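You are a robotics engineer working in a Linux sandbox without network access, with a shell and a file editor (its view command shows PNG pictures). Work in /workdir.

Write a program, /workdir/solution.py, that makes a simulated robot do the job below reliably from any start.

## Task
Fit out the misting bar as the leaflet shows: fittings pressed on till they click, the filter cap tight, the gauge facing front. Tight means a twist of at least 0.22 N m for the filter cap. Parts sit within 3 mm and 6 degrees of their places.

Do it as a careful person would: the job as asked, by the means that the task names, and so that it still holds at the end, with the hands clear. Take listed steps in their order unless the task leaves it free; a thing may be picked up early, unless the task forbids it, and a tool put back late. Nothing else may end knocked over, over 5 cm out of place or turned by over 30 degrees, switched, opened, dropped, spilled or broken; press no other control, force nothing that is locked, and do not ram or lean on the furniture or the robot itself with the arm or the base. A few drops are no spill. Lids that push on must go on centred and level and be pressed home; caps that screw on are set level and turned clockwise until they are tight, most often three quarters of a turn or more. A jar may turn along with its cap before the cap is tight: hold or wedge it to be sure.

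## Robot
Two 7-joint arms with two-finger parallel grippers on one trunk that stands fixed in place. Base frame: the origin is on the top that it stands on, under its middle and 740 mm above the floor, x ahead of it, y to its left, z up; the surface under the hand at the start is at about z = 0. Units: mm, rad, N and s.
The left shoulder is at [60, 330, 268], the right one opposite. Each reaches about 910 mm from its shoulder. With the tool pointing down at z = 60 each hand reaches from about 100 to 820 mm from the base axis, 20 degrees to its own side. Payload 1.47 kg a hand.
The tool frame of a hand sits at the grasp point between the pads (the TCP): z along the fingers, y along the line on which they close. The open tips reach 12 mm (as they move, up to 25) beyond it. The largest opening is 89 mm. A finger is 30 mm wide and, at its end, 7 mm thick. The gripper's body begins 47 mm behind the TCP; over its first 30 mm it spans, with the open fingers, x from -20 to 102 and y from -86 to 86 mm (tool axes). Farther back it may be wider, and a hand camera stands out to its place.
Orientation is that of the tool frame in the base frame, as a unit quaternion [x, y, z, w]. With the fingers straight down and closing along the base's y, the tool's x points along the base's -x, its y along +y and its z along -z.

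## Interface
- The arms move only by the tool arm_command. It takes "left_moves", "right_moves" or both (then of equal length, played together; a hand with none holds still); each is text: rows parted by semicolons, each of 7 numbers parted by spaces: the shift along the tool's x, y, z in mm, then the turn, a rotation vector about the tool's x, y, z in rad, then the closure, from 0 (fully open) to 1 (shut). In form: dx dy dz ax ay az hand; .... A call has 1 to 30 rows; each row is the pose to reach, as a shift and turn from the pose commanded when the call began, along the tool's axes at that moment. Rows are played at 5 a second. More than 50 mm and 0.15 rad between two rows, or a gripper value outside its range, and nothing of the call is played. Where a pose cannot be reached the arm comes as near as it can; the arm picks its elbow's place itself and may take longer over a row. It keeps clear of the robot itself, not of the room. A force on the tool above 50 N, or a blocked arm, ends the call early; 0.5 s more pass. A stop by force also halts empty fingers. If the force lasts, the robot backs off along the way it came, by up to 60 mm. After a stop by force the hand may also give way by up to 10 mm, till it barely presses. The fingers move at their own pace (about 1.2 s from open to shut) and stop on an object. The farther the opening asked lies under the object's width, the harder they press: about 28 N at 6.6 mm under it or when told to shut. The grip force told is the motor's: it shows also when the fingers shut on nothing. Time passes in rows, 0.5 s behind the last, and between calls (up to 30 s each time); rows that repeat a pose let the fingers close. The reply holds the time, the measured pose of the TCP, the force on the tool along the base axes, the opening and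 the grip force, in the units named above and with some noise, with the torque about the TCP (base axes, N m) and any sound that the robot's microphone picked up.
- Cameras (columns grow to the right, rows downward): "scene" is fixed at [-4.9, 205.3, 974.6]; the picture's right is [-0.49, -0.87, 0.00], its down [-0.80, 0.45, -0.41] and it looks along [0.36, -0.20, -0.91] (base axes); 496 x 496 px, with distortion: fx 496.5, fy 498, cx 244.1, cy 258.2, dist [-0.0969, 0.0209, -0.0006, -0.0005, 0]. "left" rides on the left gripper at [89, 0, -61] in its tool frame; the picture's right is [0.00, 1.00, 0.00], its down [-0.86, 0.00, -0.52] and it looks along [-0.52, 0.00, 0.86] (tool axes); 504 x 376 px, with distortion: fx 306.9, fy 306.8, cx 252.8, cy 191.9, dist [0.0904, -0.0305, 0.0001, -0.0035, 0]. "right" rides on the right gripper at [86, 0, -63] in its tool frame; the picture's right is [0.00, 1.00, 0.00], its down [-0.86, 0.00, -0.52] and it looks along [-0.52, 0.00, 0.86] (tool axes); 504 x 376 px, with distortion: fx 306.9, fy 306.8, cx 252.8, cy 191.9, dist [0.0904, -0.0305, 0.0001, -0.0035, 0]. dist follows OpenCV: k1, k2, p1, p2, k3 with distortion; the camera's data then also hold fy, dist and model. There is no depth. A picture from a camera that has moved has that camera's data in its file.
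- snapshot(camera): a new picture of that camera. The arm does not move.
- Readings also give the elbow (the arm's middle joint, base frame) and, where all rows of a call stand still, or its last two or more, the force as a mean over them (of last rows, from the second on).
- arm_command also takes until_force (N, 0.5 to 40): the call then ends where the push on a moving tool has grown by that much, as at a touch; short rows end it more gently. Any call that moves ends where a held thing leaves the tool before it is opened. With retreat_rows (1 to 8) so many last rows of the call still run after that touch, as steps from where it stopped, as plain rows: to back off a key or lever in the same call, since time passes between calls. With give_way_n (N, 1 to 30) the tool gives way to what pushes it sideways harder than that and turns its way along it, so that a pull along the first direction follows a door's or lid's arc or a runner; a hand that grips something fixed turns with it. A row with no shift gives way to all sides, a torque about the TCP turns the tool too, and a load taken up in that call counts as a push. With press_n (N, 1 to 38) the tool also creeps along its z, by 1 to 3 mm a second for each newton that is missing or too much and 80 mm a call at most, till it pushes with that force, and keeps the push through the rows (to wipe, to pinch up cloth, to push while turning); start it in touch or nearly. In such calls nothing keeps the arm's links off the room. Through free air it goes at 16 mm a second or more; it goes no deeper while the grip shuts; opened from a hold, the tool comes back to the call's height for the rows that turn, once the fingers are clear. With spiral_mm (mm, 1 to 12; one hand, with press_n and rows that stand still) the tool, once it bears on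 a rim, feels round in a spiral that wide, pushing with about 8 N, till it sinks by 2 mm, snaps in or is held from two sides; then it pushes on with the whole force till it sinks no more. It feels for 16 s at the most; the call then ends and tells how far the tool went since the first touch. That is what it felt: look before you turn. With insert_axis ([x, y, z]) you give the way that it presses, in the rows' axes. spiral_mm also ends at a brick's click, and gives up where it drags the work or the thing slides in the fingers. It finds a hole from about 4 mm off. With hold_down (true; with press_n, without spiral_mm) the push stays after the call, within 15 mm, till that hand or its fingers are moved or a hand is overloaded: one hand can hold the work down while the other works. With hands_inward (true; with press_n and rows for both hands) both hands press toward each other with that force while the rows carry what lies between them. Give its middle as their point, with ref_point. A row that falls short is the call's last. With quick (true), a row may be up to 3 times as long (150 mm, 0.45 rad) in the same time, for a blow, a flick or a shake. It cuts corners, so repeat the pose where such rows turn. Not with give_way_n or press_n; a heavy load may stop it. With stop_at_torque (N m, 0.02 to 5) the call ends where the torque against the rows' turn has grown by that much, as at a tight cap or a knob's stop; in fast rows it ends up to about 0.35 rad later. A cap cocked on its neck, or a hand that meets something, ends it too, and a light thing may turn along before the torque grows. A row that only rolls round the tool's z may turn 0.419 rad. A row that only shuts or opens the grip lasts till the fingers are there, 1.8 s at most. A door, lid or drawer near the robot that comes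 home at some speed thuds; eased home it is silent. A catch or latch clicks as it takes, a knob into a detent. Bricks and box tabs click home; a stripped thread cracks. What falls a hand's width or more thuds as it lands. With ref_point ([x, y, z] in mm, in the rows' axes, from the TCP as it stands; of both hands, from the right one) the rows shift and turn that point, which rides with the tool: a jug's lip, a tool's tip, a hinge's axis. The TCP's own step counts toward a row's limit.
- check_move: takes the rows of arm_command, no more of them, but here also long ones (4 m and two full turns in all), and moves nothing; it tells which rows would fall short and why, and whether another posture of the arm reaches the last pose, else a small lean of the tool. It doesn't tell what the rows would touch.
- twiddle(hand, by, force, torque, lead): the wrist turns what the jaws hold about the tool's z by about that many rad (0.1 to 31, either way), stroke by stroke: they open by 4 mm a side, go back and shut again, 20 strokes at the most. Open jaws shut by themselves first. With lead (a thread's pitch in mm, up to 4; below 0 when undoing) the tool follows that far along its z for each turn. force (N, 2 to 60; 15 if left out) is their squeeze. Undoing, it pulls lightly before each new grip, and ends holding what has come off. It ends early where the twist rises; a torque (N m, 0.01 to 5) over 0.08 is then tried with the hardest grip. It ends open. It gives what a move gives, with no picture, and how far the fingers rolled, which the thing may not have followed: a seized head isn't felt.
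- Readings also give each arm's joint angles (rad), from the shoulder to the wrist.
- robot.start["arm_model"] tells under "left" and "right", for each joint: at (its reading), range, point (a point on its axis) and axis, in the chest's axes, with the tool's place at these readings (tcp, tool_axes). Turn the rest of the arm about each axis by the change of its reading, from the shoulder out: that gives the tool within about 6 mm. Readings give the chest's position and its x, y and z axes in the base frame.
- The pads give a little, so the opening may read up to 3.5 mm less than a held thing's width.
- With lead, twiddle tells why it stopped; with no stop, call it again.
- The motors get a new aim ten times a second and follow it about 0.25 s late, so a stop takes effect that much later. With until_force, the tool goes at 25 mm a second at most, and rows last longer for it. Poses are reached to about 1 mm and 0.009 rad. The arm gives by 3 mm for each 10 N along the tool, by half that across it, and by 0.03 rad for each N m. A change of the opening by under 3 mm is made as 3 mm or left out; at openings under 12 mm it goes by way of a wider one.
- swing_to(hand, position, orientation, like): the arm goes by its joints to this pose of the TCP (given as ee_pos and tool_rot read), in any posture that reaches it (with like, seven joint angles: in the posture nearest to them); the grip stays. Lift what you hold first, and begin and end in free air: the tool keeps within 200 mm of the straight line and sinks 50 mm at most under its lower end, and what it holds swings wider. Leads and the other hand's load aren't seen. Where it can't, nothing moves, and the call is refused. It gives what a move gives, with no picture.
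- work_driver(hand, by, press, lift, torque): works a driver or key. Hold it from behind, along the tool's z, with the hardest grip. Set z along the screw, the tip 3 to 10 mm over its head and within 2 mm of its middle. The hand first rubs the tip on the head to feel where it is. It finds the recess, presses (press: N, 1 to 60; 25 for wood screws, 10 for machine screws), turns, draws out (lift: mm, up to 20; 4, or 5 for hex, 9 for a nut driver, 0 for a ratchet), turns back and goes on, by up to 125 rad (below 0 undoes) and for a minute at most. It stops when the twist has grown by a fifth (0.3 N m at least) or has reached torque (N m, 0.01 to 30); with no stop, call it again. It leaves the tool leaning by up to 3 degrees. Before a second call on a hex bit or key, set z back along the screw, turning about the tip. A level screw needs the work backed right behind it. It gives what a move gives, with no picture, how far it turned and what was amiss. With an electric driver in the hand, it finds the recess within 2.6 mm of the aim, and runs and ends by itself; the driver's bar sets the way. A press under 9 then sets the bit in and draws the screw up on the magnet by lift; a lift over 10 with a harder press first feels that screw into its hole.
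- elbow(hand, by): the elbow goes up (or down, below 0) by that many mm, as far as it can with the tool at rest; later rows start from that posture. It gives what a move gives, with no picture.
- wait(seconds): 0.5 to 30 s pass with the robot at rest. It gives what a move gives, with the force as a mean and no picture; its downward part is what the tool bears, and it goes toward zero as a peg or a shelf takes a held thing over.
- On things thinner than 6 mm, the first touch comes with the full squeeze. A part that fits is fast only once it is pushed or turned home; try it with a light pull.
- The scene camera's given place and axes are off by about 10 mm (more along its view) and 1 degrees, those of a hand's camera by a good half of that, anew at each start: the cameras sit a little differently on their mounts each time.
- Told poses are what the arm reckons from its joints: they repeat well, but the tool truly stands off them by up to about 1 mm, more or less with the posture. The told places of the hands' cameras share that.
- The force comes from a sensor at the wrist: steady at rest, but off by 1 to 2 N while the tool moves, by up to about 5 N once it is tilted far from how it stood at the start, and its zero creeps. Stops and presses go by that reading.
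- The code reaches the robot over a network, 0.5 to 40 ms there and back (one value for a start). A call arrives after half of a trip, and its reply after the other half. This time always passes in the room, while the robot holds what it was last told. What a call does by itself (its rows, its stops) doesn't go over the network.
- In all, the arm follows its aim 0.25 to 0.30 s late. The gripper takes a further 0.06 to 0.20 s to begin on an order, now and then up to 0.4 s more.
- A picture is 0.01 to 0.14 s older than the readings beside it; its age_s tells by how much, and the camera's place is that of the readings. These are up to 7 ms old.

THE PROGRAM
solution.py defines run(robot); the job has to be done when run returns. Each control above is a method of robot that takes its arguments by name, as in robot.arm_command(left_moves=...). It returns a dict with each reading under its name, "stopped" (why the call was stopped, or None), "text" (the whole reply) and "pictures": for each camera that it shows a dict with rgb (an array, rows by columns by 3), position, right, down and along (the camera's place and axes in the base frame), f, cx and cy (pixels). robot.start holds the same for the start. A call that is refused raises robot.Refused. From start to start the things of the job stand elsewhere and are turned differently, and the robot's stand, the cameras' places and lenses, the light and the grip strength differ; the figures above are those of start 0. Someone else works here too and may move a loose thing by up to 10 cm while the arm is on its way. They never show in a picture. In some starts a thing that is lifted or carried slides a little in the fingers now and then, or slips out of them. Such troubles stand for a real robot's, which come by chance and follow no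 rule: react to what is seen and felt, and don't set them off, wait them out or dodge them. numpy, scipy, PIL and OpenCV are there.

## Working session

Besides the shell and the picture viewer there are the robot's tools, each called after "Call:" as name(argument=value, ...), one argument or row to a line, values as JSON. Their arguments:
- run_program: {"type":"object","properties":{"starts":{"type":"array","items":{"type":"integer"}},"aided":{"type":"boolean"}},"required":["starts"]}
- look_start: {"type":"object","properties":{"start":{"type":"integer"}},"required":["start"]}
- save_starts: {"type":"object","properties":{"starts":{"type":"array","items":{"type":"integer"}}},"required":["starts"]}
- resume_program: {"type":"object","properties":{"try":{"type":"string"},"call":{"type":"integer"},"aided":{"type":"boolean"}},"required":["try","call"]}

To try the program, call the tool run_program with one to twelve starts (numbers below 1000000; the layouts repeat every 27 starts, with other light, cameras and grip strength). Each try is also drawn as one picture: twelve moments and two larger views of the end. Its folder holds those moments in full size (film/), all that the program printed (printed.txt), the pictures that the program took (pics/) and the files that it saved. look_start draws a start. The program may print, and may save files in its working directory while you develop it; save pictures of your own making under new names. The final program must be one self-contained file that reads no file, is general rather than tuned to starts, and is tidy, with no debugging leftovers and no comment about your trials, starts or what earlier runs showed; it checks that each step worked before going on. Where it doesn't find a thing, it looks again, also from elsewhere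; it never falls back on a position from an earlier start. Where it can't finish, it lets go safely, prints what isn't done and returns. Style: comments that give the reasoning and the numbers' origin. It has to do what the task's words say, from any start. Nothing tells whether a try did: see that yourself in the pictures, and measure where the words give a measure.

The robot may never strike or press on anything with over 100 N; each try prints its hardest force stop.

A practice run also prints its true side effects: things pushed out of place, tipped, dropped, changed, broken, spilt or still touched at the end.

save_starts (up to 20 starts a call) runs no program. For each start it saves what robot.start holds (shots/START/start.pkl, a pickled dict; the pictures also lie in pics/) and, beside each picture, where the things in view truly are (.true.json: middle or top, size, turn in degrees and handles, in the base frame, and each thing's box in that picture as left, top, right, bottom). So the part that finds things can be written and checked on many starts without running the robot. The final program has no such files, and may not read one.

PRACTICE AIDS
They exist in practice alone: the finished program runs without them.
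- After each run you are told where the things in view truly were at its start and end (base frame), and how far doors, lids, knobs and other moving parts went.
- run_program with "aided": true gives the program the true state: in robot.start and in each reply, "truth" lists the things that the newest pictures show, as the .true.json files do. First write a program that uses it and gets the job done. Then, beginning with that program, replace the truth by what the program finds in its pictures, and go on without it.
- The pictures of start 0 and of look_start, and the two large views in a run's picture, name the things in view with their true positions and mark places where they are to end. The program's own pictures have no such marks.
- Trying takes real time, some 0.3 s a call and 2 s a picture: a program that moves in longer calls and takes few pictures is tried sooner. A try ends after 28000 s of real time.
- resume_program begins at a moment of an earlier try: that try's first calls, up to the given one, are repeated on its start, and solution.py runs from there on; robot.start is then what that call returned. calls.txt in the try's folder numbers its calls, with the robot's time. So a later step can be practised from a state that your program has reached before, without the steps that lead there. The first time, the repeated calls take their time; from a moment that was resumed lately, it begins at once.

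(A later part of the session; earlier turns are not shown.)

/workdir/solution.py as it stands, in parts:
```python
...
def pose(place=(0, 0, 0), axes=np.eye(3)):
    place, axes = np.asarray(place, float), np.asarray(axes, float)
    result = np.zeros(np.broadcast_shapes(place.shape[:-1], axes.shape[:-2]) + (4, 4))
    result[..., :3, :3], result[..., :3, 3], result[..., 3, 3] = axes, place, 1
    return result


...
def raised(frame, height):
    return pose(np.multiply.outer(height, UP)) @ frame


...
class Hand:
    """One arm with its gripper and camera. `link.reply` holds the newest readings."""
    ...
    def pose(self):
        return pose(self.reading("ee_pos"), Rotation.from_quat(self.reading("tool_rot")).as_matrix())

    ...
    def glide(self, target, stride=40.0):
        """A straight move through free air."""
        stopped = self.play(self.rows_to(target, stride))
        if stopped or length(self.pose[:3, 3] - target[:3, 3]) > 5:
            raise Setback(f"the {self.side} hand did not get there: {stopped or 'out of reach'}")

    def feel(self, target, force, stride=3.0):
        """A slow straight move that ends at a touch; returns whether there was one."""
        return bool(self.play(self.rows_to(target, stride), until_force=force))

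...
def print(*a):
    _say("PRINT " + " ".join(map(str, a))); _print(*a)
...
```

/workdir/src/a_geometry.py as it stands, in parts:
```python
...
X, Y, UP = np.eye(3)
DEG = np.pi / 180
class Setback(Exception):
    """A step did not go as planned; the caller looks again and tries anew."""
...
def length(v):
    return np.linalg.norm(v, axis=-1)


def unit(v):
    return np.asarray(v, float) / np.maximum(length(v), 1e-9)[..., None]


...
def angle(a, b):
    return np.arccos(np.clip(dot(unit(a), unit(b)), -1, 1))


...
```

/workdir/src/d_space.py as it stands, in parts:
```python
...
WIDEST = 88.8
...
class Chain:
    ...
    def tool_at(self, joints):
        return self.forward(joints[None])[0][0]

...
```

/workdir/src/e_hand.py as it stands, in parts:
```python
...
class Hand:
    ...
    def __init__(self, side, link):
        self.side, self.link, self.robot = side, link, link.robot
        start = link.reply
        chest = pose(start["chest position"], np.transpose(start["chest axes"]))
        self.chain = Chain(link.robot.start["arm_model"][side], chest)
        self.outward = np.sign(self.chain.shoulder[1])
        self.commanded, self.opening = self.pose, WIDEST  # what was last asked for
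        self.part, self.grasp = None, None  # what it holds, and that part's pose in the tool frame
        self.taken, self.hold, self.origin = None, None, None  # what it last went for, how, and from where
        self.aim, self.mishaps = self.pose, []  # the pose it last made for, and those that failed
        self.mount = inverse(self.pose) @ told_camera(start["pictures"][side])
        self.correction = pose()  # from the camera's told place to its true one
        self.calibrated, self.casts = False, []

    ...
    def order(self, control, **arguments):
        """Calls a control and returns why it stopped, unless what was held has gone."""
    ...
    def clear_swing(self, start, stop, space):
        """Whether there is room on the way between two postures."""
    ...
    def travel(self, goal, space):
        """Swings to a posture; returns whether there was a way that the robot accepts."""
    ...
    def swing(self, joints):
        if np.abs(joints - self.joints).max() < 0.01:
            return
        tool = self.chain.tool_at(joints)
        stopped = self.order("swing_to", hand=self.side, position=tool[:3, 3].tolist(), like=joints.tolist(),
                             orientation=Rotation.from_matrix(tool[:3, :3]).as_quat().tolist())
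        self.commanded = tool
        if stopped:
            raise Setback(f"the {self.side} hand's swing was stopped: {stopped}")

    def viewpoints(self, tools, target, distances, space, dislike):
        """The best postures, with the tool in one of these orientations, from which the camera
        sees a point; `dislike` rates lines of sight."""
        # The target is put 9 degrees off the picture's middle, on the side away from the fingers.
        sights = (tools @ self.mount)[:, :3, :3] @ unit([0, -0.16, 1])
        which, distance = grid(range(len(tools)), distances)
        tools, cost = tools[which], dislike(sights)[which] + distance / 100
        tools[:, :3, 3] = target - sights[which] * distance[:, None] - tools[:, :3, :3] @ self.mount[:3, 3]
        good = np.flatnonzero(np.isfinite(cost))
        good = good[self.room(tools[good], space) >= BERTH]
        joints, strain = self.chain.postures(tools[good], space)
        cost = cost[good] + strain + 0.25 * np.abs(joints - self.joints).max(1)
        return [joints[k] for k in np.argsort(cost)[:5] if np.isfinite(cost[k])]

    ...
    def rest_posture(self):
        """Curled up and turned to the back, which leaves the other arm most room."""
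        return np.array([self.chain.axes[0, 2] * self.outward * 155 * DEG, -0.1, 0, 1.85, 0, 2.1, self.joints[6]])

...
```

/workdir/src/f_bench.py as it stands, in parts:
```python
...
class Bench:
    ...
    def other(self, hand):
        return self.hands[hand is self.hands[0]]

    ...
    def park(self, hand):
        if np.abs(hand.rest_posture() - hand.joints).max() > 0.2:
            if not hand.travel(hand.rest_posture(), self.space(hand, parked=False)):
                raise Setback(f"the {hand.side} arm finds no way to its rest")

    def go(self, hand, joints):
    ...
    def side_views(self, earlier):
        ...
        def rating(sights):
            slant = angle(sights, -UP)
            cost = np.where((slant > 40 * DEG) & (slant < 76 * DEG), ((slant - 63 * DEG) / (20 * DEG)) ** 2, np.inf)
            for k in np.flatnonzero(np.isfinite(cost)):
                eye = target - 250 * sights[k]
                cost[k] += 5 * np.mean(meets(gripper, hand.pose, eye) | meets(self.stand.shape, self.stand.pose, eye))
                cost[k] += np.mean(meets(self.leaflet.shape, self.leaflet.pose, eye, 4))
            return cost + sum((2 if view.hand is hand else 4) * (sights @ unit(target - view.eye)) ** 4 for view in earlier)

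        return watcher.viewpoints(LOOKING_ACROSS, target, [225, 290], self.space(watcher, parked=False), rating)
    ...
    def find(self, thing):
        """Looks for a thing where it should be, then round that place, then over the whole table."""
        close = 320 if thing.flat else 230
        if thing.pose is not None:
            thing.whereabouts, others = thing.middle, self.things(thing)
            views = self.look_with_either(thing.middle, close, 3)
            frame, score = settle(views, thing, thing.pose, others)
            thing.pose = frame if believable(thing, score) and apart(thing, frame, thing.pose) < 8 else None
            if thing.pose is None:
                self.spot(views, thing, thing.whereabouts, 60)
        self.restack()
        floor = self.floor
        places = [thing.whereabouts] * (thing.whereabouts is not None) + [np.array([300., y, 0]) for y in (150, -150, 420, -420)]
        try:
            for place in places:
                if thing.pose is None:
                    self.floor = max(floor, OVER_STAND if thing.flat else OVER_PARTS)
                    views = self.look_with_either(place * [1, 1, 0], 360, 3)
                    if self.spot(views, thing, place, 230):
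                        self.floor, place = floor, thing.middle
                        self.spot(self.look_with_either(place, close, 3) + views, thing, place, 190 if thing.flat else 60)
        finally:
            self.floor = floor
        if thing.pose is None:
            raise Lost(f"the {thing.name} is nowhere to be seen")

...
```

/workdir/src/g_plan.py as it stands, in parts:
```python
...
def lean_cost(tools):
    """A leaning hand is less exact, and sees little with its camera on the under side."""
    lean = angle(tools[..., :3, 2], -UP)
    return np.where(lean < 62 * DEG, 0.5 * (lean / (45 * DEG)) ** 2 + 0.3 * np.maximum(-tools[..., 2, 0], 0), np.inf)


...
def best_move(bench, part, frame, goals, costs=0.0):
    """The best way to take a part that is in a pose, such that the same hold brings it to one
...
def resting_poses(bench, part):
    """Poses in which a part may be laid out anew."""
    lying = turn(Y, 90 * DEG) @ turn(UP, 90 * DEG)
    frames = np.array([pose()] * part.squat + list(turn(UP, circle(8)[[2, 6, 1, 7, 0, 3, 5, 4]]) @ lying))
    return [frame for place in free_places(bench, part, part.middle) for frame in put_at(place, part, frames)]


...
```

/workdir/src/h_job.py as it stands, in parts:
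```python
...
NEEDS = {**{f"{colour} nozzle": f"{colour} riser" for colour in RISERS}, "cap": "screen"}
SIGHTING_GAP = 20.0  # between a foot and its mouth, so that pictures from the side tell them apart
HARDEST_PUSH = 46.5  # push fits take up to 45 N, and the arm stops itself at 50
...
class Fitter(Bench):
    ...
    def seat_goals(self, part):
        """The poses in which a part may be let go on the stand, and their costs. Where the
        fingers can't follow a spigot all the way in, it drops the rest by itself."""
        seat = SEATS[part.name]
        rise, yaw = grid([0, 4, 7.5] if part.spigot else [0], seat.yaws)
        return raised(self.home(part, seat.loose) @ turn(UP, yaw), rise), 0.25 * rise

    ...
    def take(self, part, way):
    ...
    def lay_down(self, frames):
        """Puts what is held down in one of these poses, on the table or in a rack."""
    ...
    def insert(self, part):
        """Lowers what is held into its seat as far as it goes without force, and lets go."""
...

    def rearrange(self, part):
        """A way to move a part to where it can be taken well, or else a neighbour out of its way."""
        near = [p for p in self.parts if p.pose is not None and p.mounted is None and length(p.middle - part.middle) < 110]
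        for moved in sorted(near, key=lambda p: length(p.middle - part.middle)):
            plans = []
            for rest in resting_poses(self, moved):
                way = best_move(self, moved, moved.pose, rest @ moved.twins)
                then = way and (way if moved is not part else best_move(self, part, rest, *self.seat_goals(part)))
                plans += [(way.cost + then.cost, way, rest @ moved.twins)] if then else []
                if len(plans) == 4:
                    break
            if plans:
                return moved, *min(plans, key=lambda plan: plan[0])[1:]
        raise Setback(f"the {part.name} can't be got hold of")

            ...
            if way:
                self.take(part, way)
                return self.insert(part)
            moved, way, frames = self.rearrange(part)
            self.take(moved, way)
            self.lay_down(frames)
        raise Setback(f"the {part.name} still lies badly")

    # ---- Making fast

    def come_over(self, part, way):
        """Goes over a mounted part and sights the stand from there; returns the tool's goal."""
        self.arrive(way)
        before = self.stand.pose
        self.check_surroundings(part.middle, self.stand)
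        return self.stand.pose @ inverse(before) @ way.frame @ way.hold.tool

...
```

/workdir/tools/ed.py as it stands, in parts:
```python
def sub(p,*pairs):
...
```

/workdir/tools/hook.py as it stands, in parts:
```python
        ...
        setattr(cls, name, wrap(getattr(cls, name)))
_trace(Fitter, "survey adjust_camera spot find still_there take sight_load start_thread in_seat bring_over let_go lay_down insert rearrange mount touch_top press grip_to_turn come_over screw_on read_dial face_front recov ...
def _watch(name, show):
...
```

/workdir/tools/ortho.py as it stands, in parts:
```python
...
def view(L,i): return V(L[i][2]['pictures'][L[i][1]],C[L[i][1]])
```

```bash
cd /workdir; cat > /tmp/e4.py <<'E'
exec(open('tools/ed.py').read())
sub('g_plan.py',
('''    """A leaning hand is less exact, and sees little with its camera on the under side."""
    lean = angle(tools[..., :3, 2], -UP)
    return np.where(lean < 62 * DEG, 0.5 * (lean / (45 * DEG)) ** 2 + 0.3 * np.maximum(-tools[..., 2, 0], 0), np.inf)
''','''    """A leaning hand is less exact, and sees little with its camera on the under side. One that
    lies nearly level sweeps low over the table and is a last resort."""
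    lean = angle(tools[..., :3, 2], -UP)
    cost = 0.5 * (lean / (45 * DEG)) ** 2 + 0.3 * np.maximum(-tools[..., 2, 0], 0) + 4 * (lean > 62 * DEG)
    return np.where(lean < 95 * DEG, cost, np.inf)
'''))
sub('h_job.py',
(('    def rearrange(','    # ---- Making fast'),'''    def lay_out(self, part, limit):
        """A plan to lay a part out anew, so that it can then be mounted for less than the limit:
        the way to take it and the poses to put it in. None if there is no such plan."""
        plans = []
        for rest in resting_poses(self, part):
            way = best_move(self, part, part.pose, rest @ part.twins)
            then = way and best_move(self, part, rest, *self.seat_goals(part))
            if then and max(way.cost, then.cost) < limit:
                plans.append((way.cost + then.cost, way, rest @ part.twins))
            if len(plans) == 4:
                break
        return min(plans, key=lambda plan: plan[0])[1:] if plans else None

    def mount(self, part):
        """Brings a part to its seat. If it lies badly, it is first laid out anew, or else a
        neighbour that is in the way."""
        moved = []
        for _ in range(5):
            way = best_move(self, part, part.pose, *self.seat_goals(part))
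            if way is None or (way.cost > AWKWARD and part not in moved):
                near = [p for p in self.parts if p.pose is not None and p.mounted is None and length(p.middle - part.middle) < 110]
                near = [part] if way else sorted(set(near) - set(moved) | {part}, key=lambda p: length(p.middle - part.middle))
                plans = ((p, self.lay_out(p, way.cost - 1.5 if way else np.inf)) for p in near)
                mover, plan = next(((p, plan) for p, plan in plans if plan), (None, None))
                if plan:
                    self.take(mover, plan[0])
                    self.lay_down(plan[1])
                    moved.append(mover)
                    continue
            if way:
                self.take(part, way)
                return self.insert(part)
            break
        raise Setback(f"the {part.name} can't be got hold of")

'''),
("SIGHTING_GAP = ","AWKWARD = 7.0  # the cost of a plan with a level hand, or with several joints near their limits\nSIGHTING_GAP = "),
('''        finally:
            self.park(self.other(hand))
''','''        finally:
            self.park(self.other(hand))
'''))
sub('f_bench.py',
('''        if np.abs(hand.rest_posture() - hand.joints).max() > 0.2:
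            if not hand.travel(hand.rest_posture(), self.space(hand, parked=False)):
                raise Setback(f"the {hand.side} arm finds no way to its rest")
''','''        """Takes an arm to its rest; where there is no way, it first goes back the way it came."""
        while np.abs(hand.rest_posture() - hand.joints).max() > 0.2:
            space = self.space(hand, parked=False)
            if not (hand.travel(hand.rest_posture(), space) or hand.step_back(space)):
                raise Setback(f"the {hand.side} arm finds no way to its rest")
        hand.trail.clear()
'''),
('''            return cost + sum((2 if view.hand is hand else 4) * (sights @ unit(target - view.eye)) ** 4 for view in earlier)
''','''            for view in earlier:
                alike = sights @ unit(target - view.eye)
                cost += np.where(alike < 0.97, (2 if view.hand is hand else 4) * alike ** 4, np.inf)
            return cost
'''))
sub('e_hand.py',
('''        self.commanded, self.opening = self.pose, WIDEST  # what was last asked for
''','''        self.commanded, self.opening = self.pose, WIDEST  # what was last asked for
        self.trail = []  # the postures that it has swung from since it left its rest
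'''),
('''        tool = self.chain.tool_at(joints)
        stopped = self.order("swing_to"''','''        tool, start = self.chain.tool_at(joints), self.joints
        stopped = self.order("swing_to"'''),
('''        self.commanded = tool
''','''        self.commanded = tool
        self.trail.append(start)
'''),
('''    def viewpoints(''','''    def step_back(self, space):
        """Undoes the last swing; returns whether that could be done."""
        if not self.trail or not self.clear_swing(self.joints, self.trail[-1], space):
            return False
        self.swing(self.trail[-1])
        del self.trail[-2:]
        return True

    def viewpoints('''))
sub('/workdir/tools/hook.py',("insert rearrange mount","insert lay_out mount"))
E
python3 /tmp/e4.py && tools/build.sh dev
```

```text
2453 solution.py
```

Call:
run_program(
  starts=[0,3,12,13],
  aided=true,
)

```text
start 0: the program ran to its end; ended at 1499 s after 814 calls; force stops 0; side effects: none; picture: runs/025_start0/film.png
truly, at the start (base frame, mm): misting bar stand middle [277.0, -33.0, 37.0], turned 179.0 degrees; filter screen middle [267.0, -199.0, 34.0], turned 42.0 degrees; red riser pipe middle [332.0, 173.0, 14.0], turned -149.0 degrees; red mist nozzle middle [323.0, 242.0, 18.0], turned -90.0 degrees; yellow riser pipe middle [390.0, 290.0, 61.0], turned -90.0 degrees; yellow mist nozzle middle [467.0, 238.0, 9.0], turned 13.0 degrees; green riser pipe middle [390.0, 350.0, 74.0], turned -90.0 degrees; green mist nozzle middle [317.0, 316.0, 18.0], turned 132.0 degrees; filter cap middle [300.0, -348.0, 22.0], turned -96.0 degrees; pressure gauge middle [379.0, -357.0, 47.0], turned -96.0 degrees; end stopper middle [224.0, -357.0, 20.0], turned -29.0 degrees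; tap grip middle [415.0, 152.0, 8.0], turned -116.0 degrees; hose coupling middle [173.0, 258.0, 13.0], turned -177.0 degrees; leaflet middle [568.0, -20.0, 133.0], turned -85.0 degrees; ware board middle [310.0, 290.0, 13.0], turned -90.0 degrees
truly, at the end (base frame, mm): misting bar stand middle [277.0, -32.0, 37.0], turned 179.0 degrees; red riser pipe middle [187.0, -66.0, 75.0], turned -164.0 degrees; red mist nozzle middle [187.0, -66.0, 120.0], turned 98.0 degrees; yellow riser pipe middle [257.0, -68.0, 88.0], turned -131.0 degrees; yellow mist nozzle middle [257.0, -68.0, 145.0], turned 98.0 degrees; green riser pipe middle [327.0, -69.0, 100.0], turned -167.0 degrees; green mist nozzle middle [327.0, -69.0, 169.0], turned -53.0 degrees; filter cap middle [253.0, 5.0, 76.0], turned 179.0 degrees; pressure gauge middle [178.0, 6.0, 73.0], turned 170.0 degrees; end stopper middle [397.0, -70.0, 56.0], turned 37.0 degrees; tap grip middle [333.0, 3.0, 55.0], turned 58.0 degrees; hose coupling middle [398.0, 2.0, 71.0], turned -30.0 degrees
cap: no longer in place: gauge
The misting bar is fitted out.

start 3: the program ran to its end; ended at 3394 s after 2259 calls; force stops 0; side effects: none; picture: runs/025_start3/film.png
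truly, at the start (base frame, mm): misting bar stand middle [270.0, 61.0, 37.0], turned 168.0 degrees; filter screen middle [391.0, -179.0, 25.0], turned 47.0 degrees; red riser pipe middle [457.0, 203.0, 10.0], turned -29.0 degrees; red mist nozzle middle [322.0, 239.0, 18.0], turned 131.0 degrees; yellow riser pipe middle [390.0, 290.0, 61.0], turned -90.0 degrees; yellow mist nozzle middle [228.0, 328.0, 18.0], turned 120.0 degrees; green riser pipe middle [390.0, 350.0, 74.0], turned -90.0 degrees; green mist nozzle middle [301.0, 326.0, 18.0], turned 126.0 degrees; pressure gauge middle [441.0, -324.0, 13.0], turned -148.0 degrees; end stopper middle [228.0, -379.0, 20.0], turned 113.0 degrees; tap grip middle [224.0, 200.0, 17.0], turned -177.0 degrees; hose coupling middle [166.0, 338.0, 13.0], turned 158.0 degrees; leaflet middle [570.0, -7.0, 133.0], turned -94.0 degrees; ware board middle [310.0, 290.0, 13.0], turned -90.0 degrees
truly, at the end (base frame, mm): misting bar stand middle [271.0, 61.0, 37.0], turned 168.0 degrees; red riser pipe middle [175.0, 45.0, 75.0], turned 134.0 degrees; red mist nozzle middle [260.0, -94.0, 9.0], turned 36.0 degrees; yellow riser pipe middle [243.0, 30.0, 88.0], turned 94.0 degrees; yellow mist nozzle middle [243.0, 30.0, 145.0], turned -62.0 degrees; green riser pipe middle [312.0, 15.0, 100.0], turned -159.0 degrees; green mist nozzle middle [312.0, 15.0, 169.0], turned -60.0 degrees; filter cap middle [254.0, 102.0, 76.0], turned -17.0 degrees; pressure gauge middle [181.0, 118.0, 73.0], turned 168.0 degrees; end stopper middle [380.0, 0.0, 56.0], turned -92.0 degrees; tap grip middle [332.0, 84.0, 55.0], turned 107.0 degrees; hose coupling middle [166.0, 338.0, 13.0], turned 158.0 degrees
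yellow riser: no longer in place: red nozzle
yellow nozzle: no longer in place: yellow nozzle
red nozzle: the red nozzle does not find its seat
red nozzle: the red nozzle does not find its seat
red nozzle: the red nozzle does not find its seat
red nozzle: the red nozzle does not find its seat
red nozzle: the red nozzle does not find its seat
red nozzle: the red nozzle does not find its seat
red nozzle: the red nozzle does not find its seat
red nozzle: the red nozzle does not find its seat
coupling: no free way for the left hand
coupling: something is in the left hand's way
coupling: something is in the left hand's way
coupling: something is in the right hand's way
coupling: something is in the right hand's way
coupling: something is in the left hand's way
coupling: no free way for the right hand
coupling: something is in the right hand's way
gauge: the gauge does not turn to the front
Not done: red nozzle, coupling

start 12: the program ran to its end; ended at 3678 s after 2210 calls; force stops 0; side effects: none; picture: runs/025_start12/film.png
truly, at the start (base frame, mm): misting bar stand middle [271.0, -19.0, 37.0], turned -87.0 degrees; filter screen middle [223.0, -426.0, 11.0], turned -5.0 degrees; red riser pipe middle [263.0, 282.0, 19.0], turned 52.0 degrees; red mist nozzle middle [193.0, 277.0, 16.0], turned -173.0 degrees; yellow riser pipe middle [390.0, 290.0, 61.0], turned -90.0 degrees; yellow mist nozzle middle [198.0, 158.0, 9.0], turned -86.0 degrees; green riser pipe middle [390.0, 350.0, 74.0], turned -90.0 degrees; green mist nozzle middle [442.0, 312.0, 13.0], turned -59.0 degrees; filter cap middle [305.0, -338.0, 22.0], turned -91.0 degrees; pressure gauge middle [424.0, -355.0, 20.0], turned 143.0 degrees; end stopper middle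 [203.0, -201.0, 20.0], turned 130.0 degrees; tap grip middle [200.0, 227.0, 17.0], turned -173.0 degrees; hose coupling middle [382.0, 184.0, 19.0], turned -58.0 degrees; ware board middle [310.0, 290.0, 13.0], turned -90.0 degrees; leaflet middle [564.0, 7.0, 133.0], turned -85.0 degrees; ware board middle [305.0, -293.0, 13.0], turned -91.0 degrees
truly, at the end (base frame, mm): misting bar stand middle [271.0, -19.0, 37.0], turned -87.0 degrees; red riser pipe middle [312.0, -107.0, 75.0], turned 164.0 degrees; red mist nozzle middle [312.0, -107.0, 120.0], turned 26.0 degrees; yellow riser pipe middle [308.0, -37.0, 88.0], turned -151.0 degrees; yellow mist nozzle middle [408.0, -105.0, 17.0], turned -61.0 degrees; green riser pipe middle [304.0, 33.0, 100.0], turned -4.0 degrees; green mist nozzle middle [442.0, 312.0, 13.0], turned -60.0 degrees; filter cap middle [236.0, -47.0, 76.0], turned 65.0 degrees; pressure gauge middle [241.0, -121.0, 73.0], turned -87.0 degrees; end stopper middle [299.0, 103.0, 56.0], turned 24.0 degrees; tap grip middle [232.0, 33.0, 55.0], turned -26.0 degrees; hose coupling middle [228.0, 98.0, 71.0], turned 87.0 degrees
yellow riser: no longer in place: coupling
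green nozzle: the green nozzle can't be got hold of
green nozzle: the green nozzle can't be got hold of
green nozzle: the green nozzle can't be got hold of
green nozzle: the green nozzle can't be got hold of
green nozzle: the green nozzle can't be got hold of
green nozzle: the green nozzle can't be got hold of
green nozzle: the green nozzle can't be got hold of
green nozzle: the green nozzle can't be got hold of
yellow nozzle: the yellow nozzle does not find its seat
yellow nozzle: the yellow nozzle does not find its seat
yellow nozzle: the yellow nozzle slipped out
yellow nozzle: the yellow nozzle does not find its seat
yellow nozzle: the yellow nozzle does not find its seat
yellow nozzle: the yellow nozzle does not find its seat
yellow nozzle: the yellow nozzle can't be brought to its place as it is held
yellow nozzle: the yellow nozzle does not find its seat
red nozzle: the red nozzle slipped out
red nozzle: the red nozzle does not find its seat
cap: the right hand's swing was stopped: stopped (right hand): the held thing left the tool; the commanded pose is now the measured one
cap: the right hand's swing was stopped: stopped (right hand): the held thing left the tool; the commanded pose is now the measured one
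Not done: green nozzle, yellow nozzle

start 13: the program ran to its end; ended at 2849 s after 1758 calls; force stops 1, the hardest at 50 N; side effects: none; picture: runs/025_start13/film.png
truly, at the start (base frame, mm): misting bar stand middle [259.0, -73.0, 37.0], turned 5.0 degrees; filter screen middle [436.0, -193.0, 11.0], turned 161.0 degrees; red riser pipe middle [185.0, 160.0, 10.0], turned 99.0 degrees; red mist nozzle middle [441.0, 317.0, 14.0], turned -1.0 degrees; yellow riser pipe middle [390.0, 290.0, 61.0], turned -90.0 degrees; yellow mist nozzle middle [268.0, 297.0, 18.0], turned 117.0 degrees; green riser pipe middle [390.0, 350.0, 74.0], turned -90.0 degrees; green mist nozzle middle [407.0, 162.0, 9.0], turned 4.0 degrees; filter cap middle [294.0, -349.0, 22.0], turned 144.0 degrees; pressure gauge middle [378.0, -380.0, 19.0], turned 100.0 degrees; end stopper middle [333.0, -282.0, 20.0], turned 99.0 degrees; tap grip middle [185.0, 287.0, 15.0], turned 42.0 degrees; leaflet middle [569.0, -16.0, 133.0], turned -85.0 degrees; ware board middle [310.0, 290.0, 13.0], turned -90.0 degrees
truly, at the end (base frame, mm): misting bar stand middle [259.0, -73.0, 37.0], turned 5.0 degrees; red riser pipe middle [346.0, -29.0, 75.0], turned 102.0 degrees; red mist nozzle middle [346.0, -29.0, 119.0], turned -96.0 degrees; yellow riser pipe middle [276.0, -35.0, 88.0], turned -126.0 degrees; yellow mist nozzle middle [276.0, -35.0, 145.0], turned 28.0 degrees; green riser pipe middle [207.0, -41.0, 100.0], turned -22.0 degrees; green mist nozzle middle [207.0, -41.0, 169.0], turned 66.0 degrees; filter cap middle [287.0, -106.0, 76.0], turned 99.0 degrees; pressure gauge middle [362.0, -100.0, 73.0], turned 8.0 degrees; end stopper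 middle [137.0, -47.0, 56.0], turned -79.0 degrees; tap grip middle [208.0, -113.0, 55.0], turned -114.0 degrees; hose coupling middle [164.0, 357.0, 13.0], turned 164.0 degrees
green nozzle: the green nozzle does not find its seat
green nozzle: the green nozzle is not in its seat
green nozzle: the left hand's swing was stopped: stopped (left hand): the held thing left the tool; the commanded pose is now the measured one
yellow nozzle: the yellow nozzle does not find its seat
yellow nozzle: the yellow nozzle does not find its seat
yellow nozzle: the yellow nozzle does not find its seat
yellow nozzle: the yellow nozzle does not find its seat
cap: no longer in place: cap
coupling: no free way for the right hand
coupling: something is in the right hand's way
coupling: something is in the left hand's way
coupling: something is in the left hand's way
coupling: no free way for the right hand
coupling: something is in the right hand's way
coupling: something is in the left hand's way
coupling: something is in the right hand's way
Not done: coupling
```

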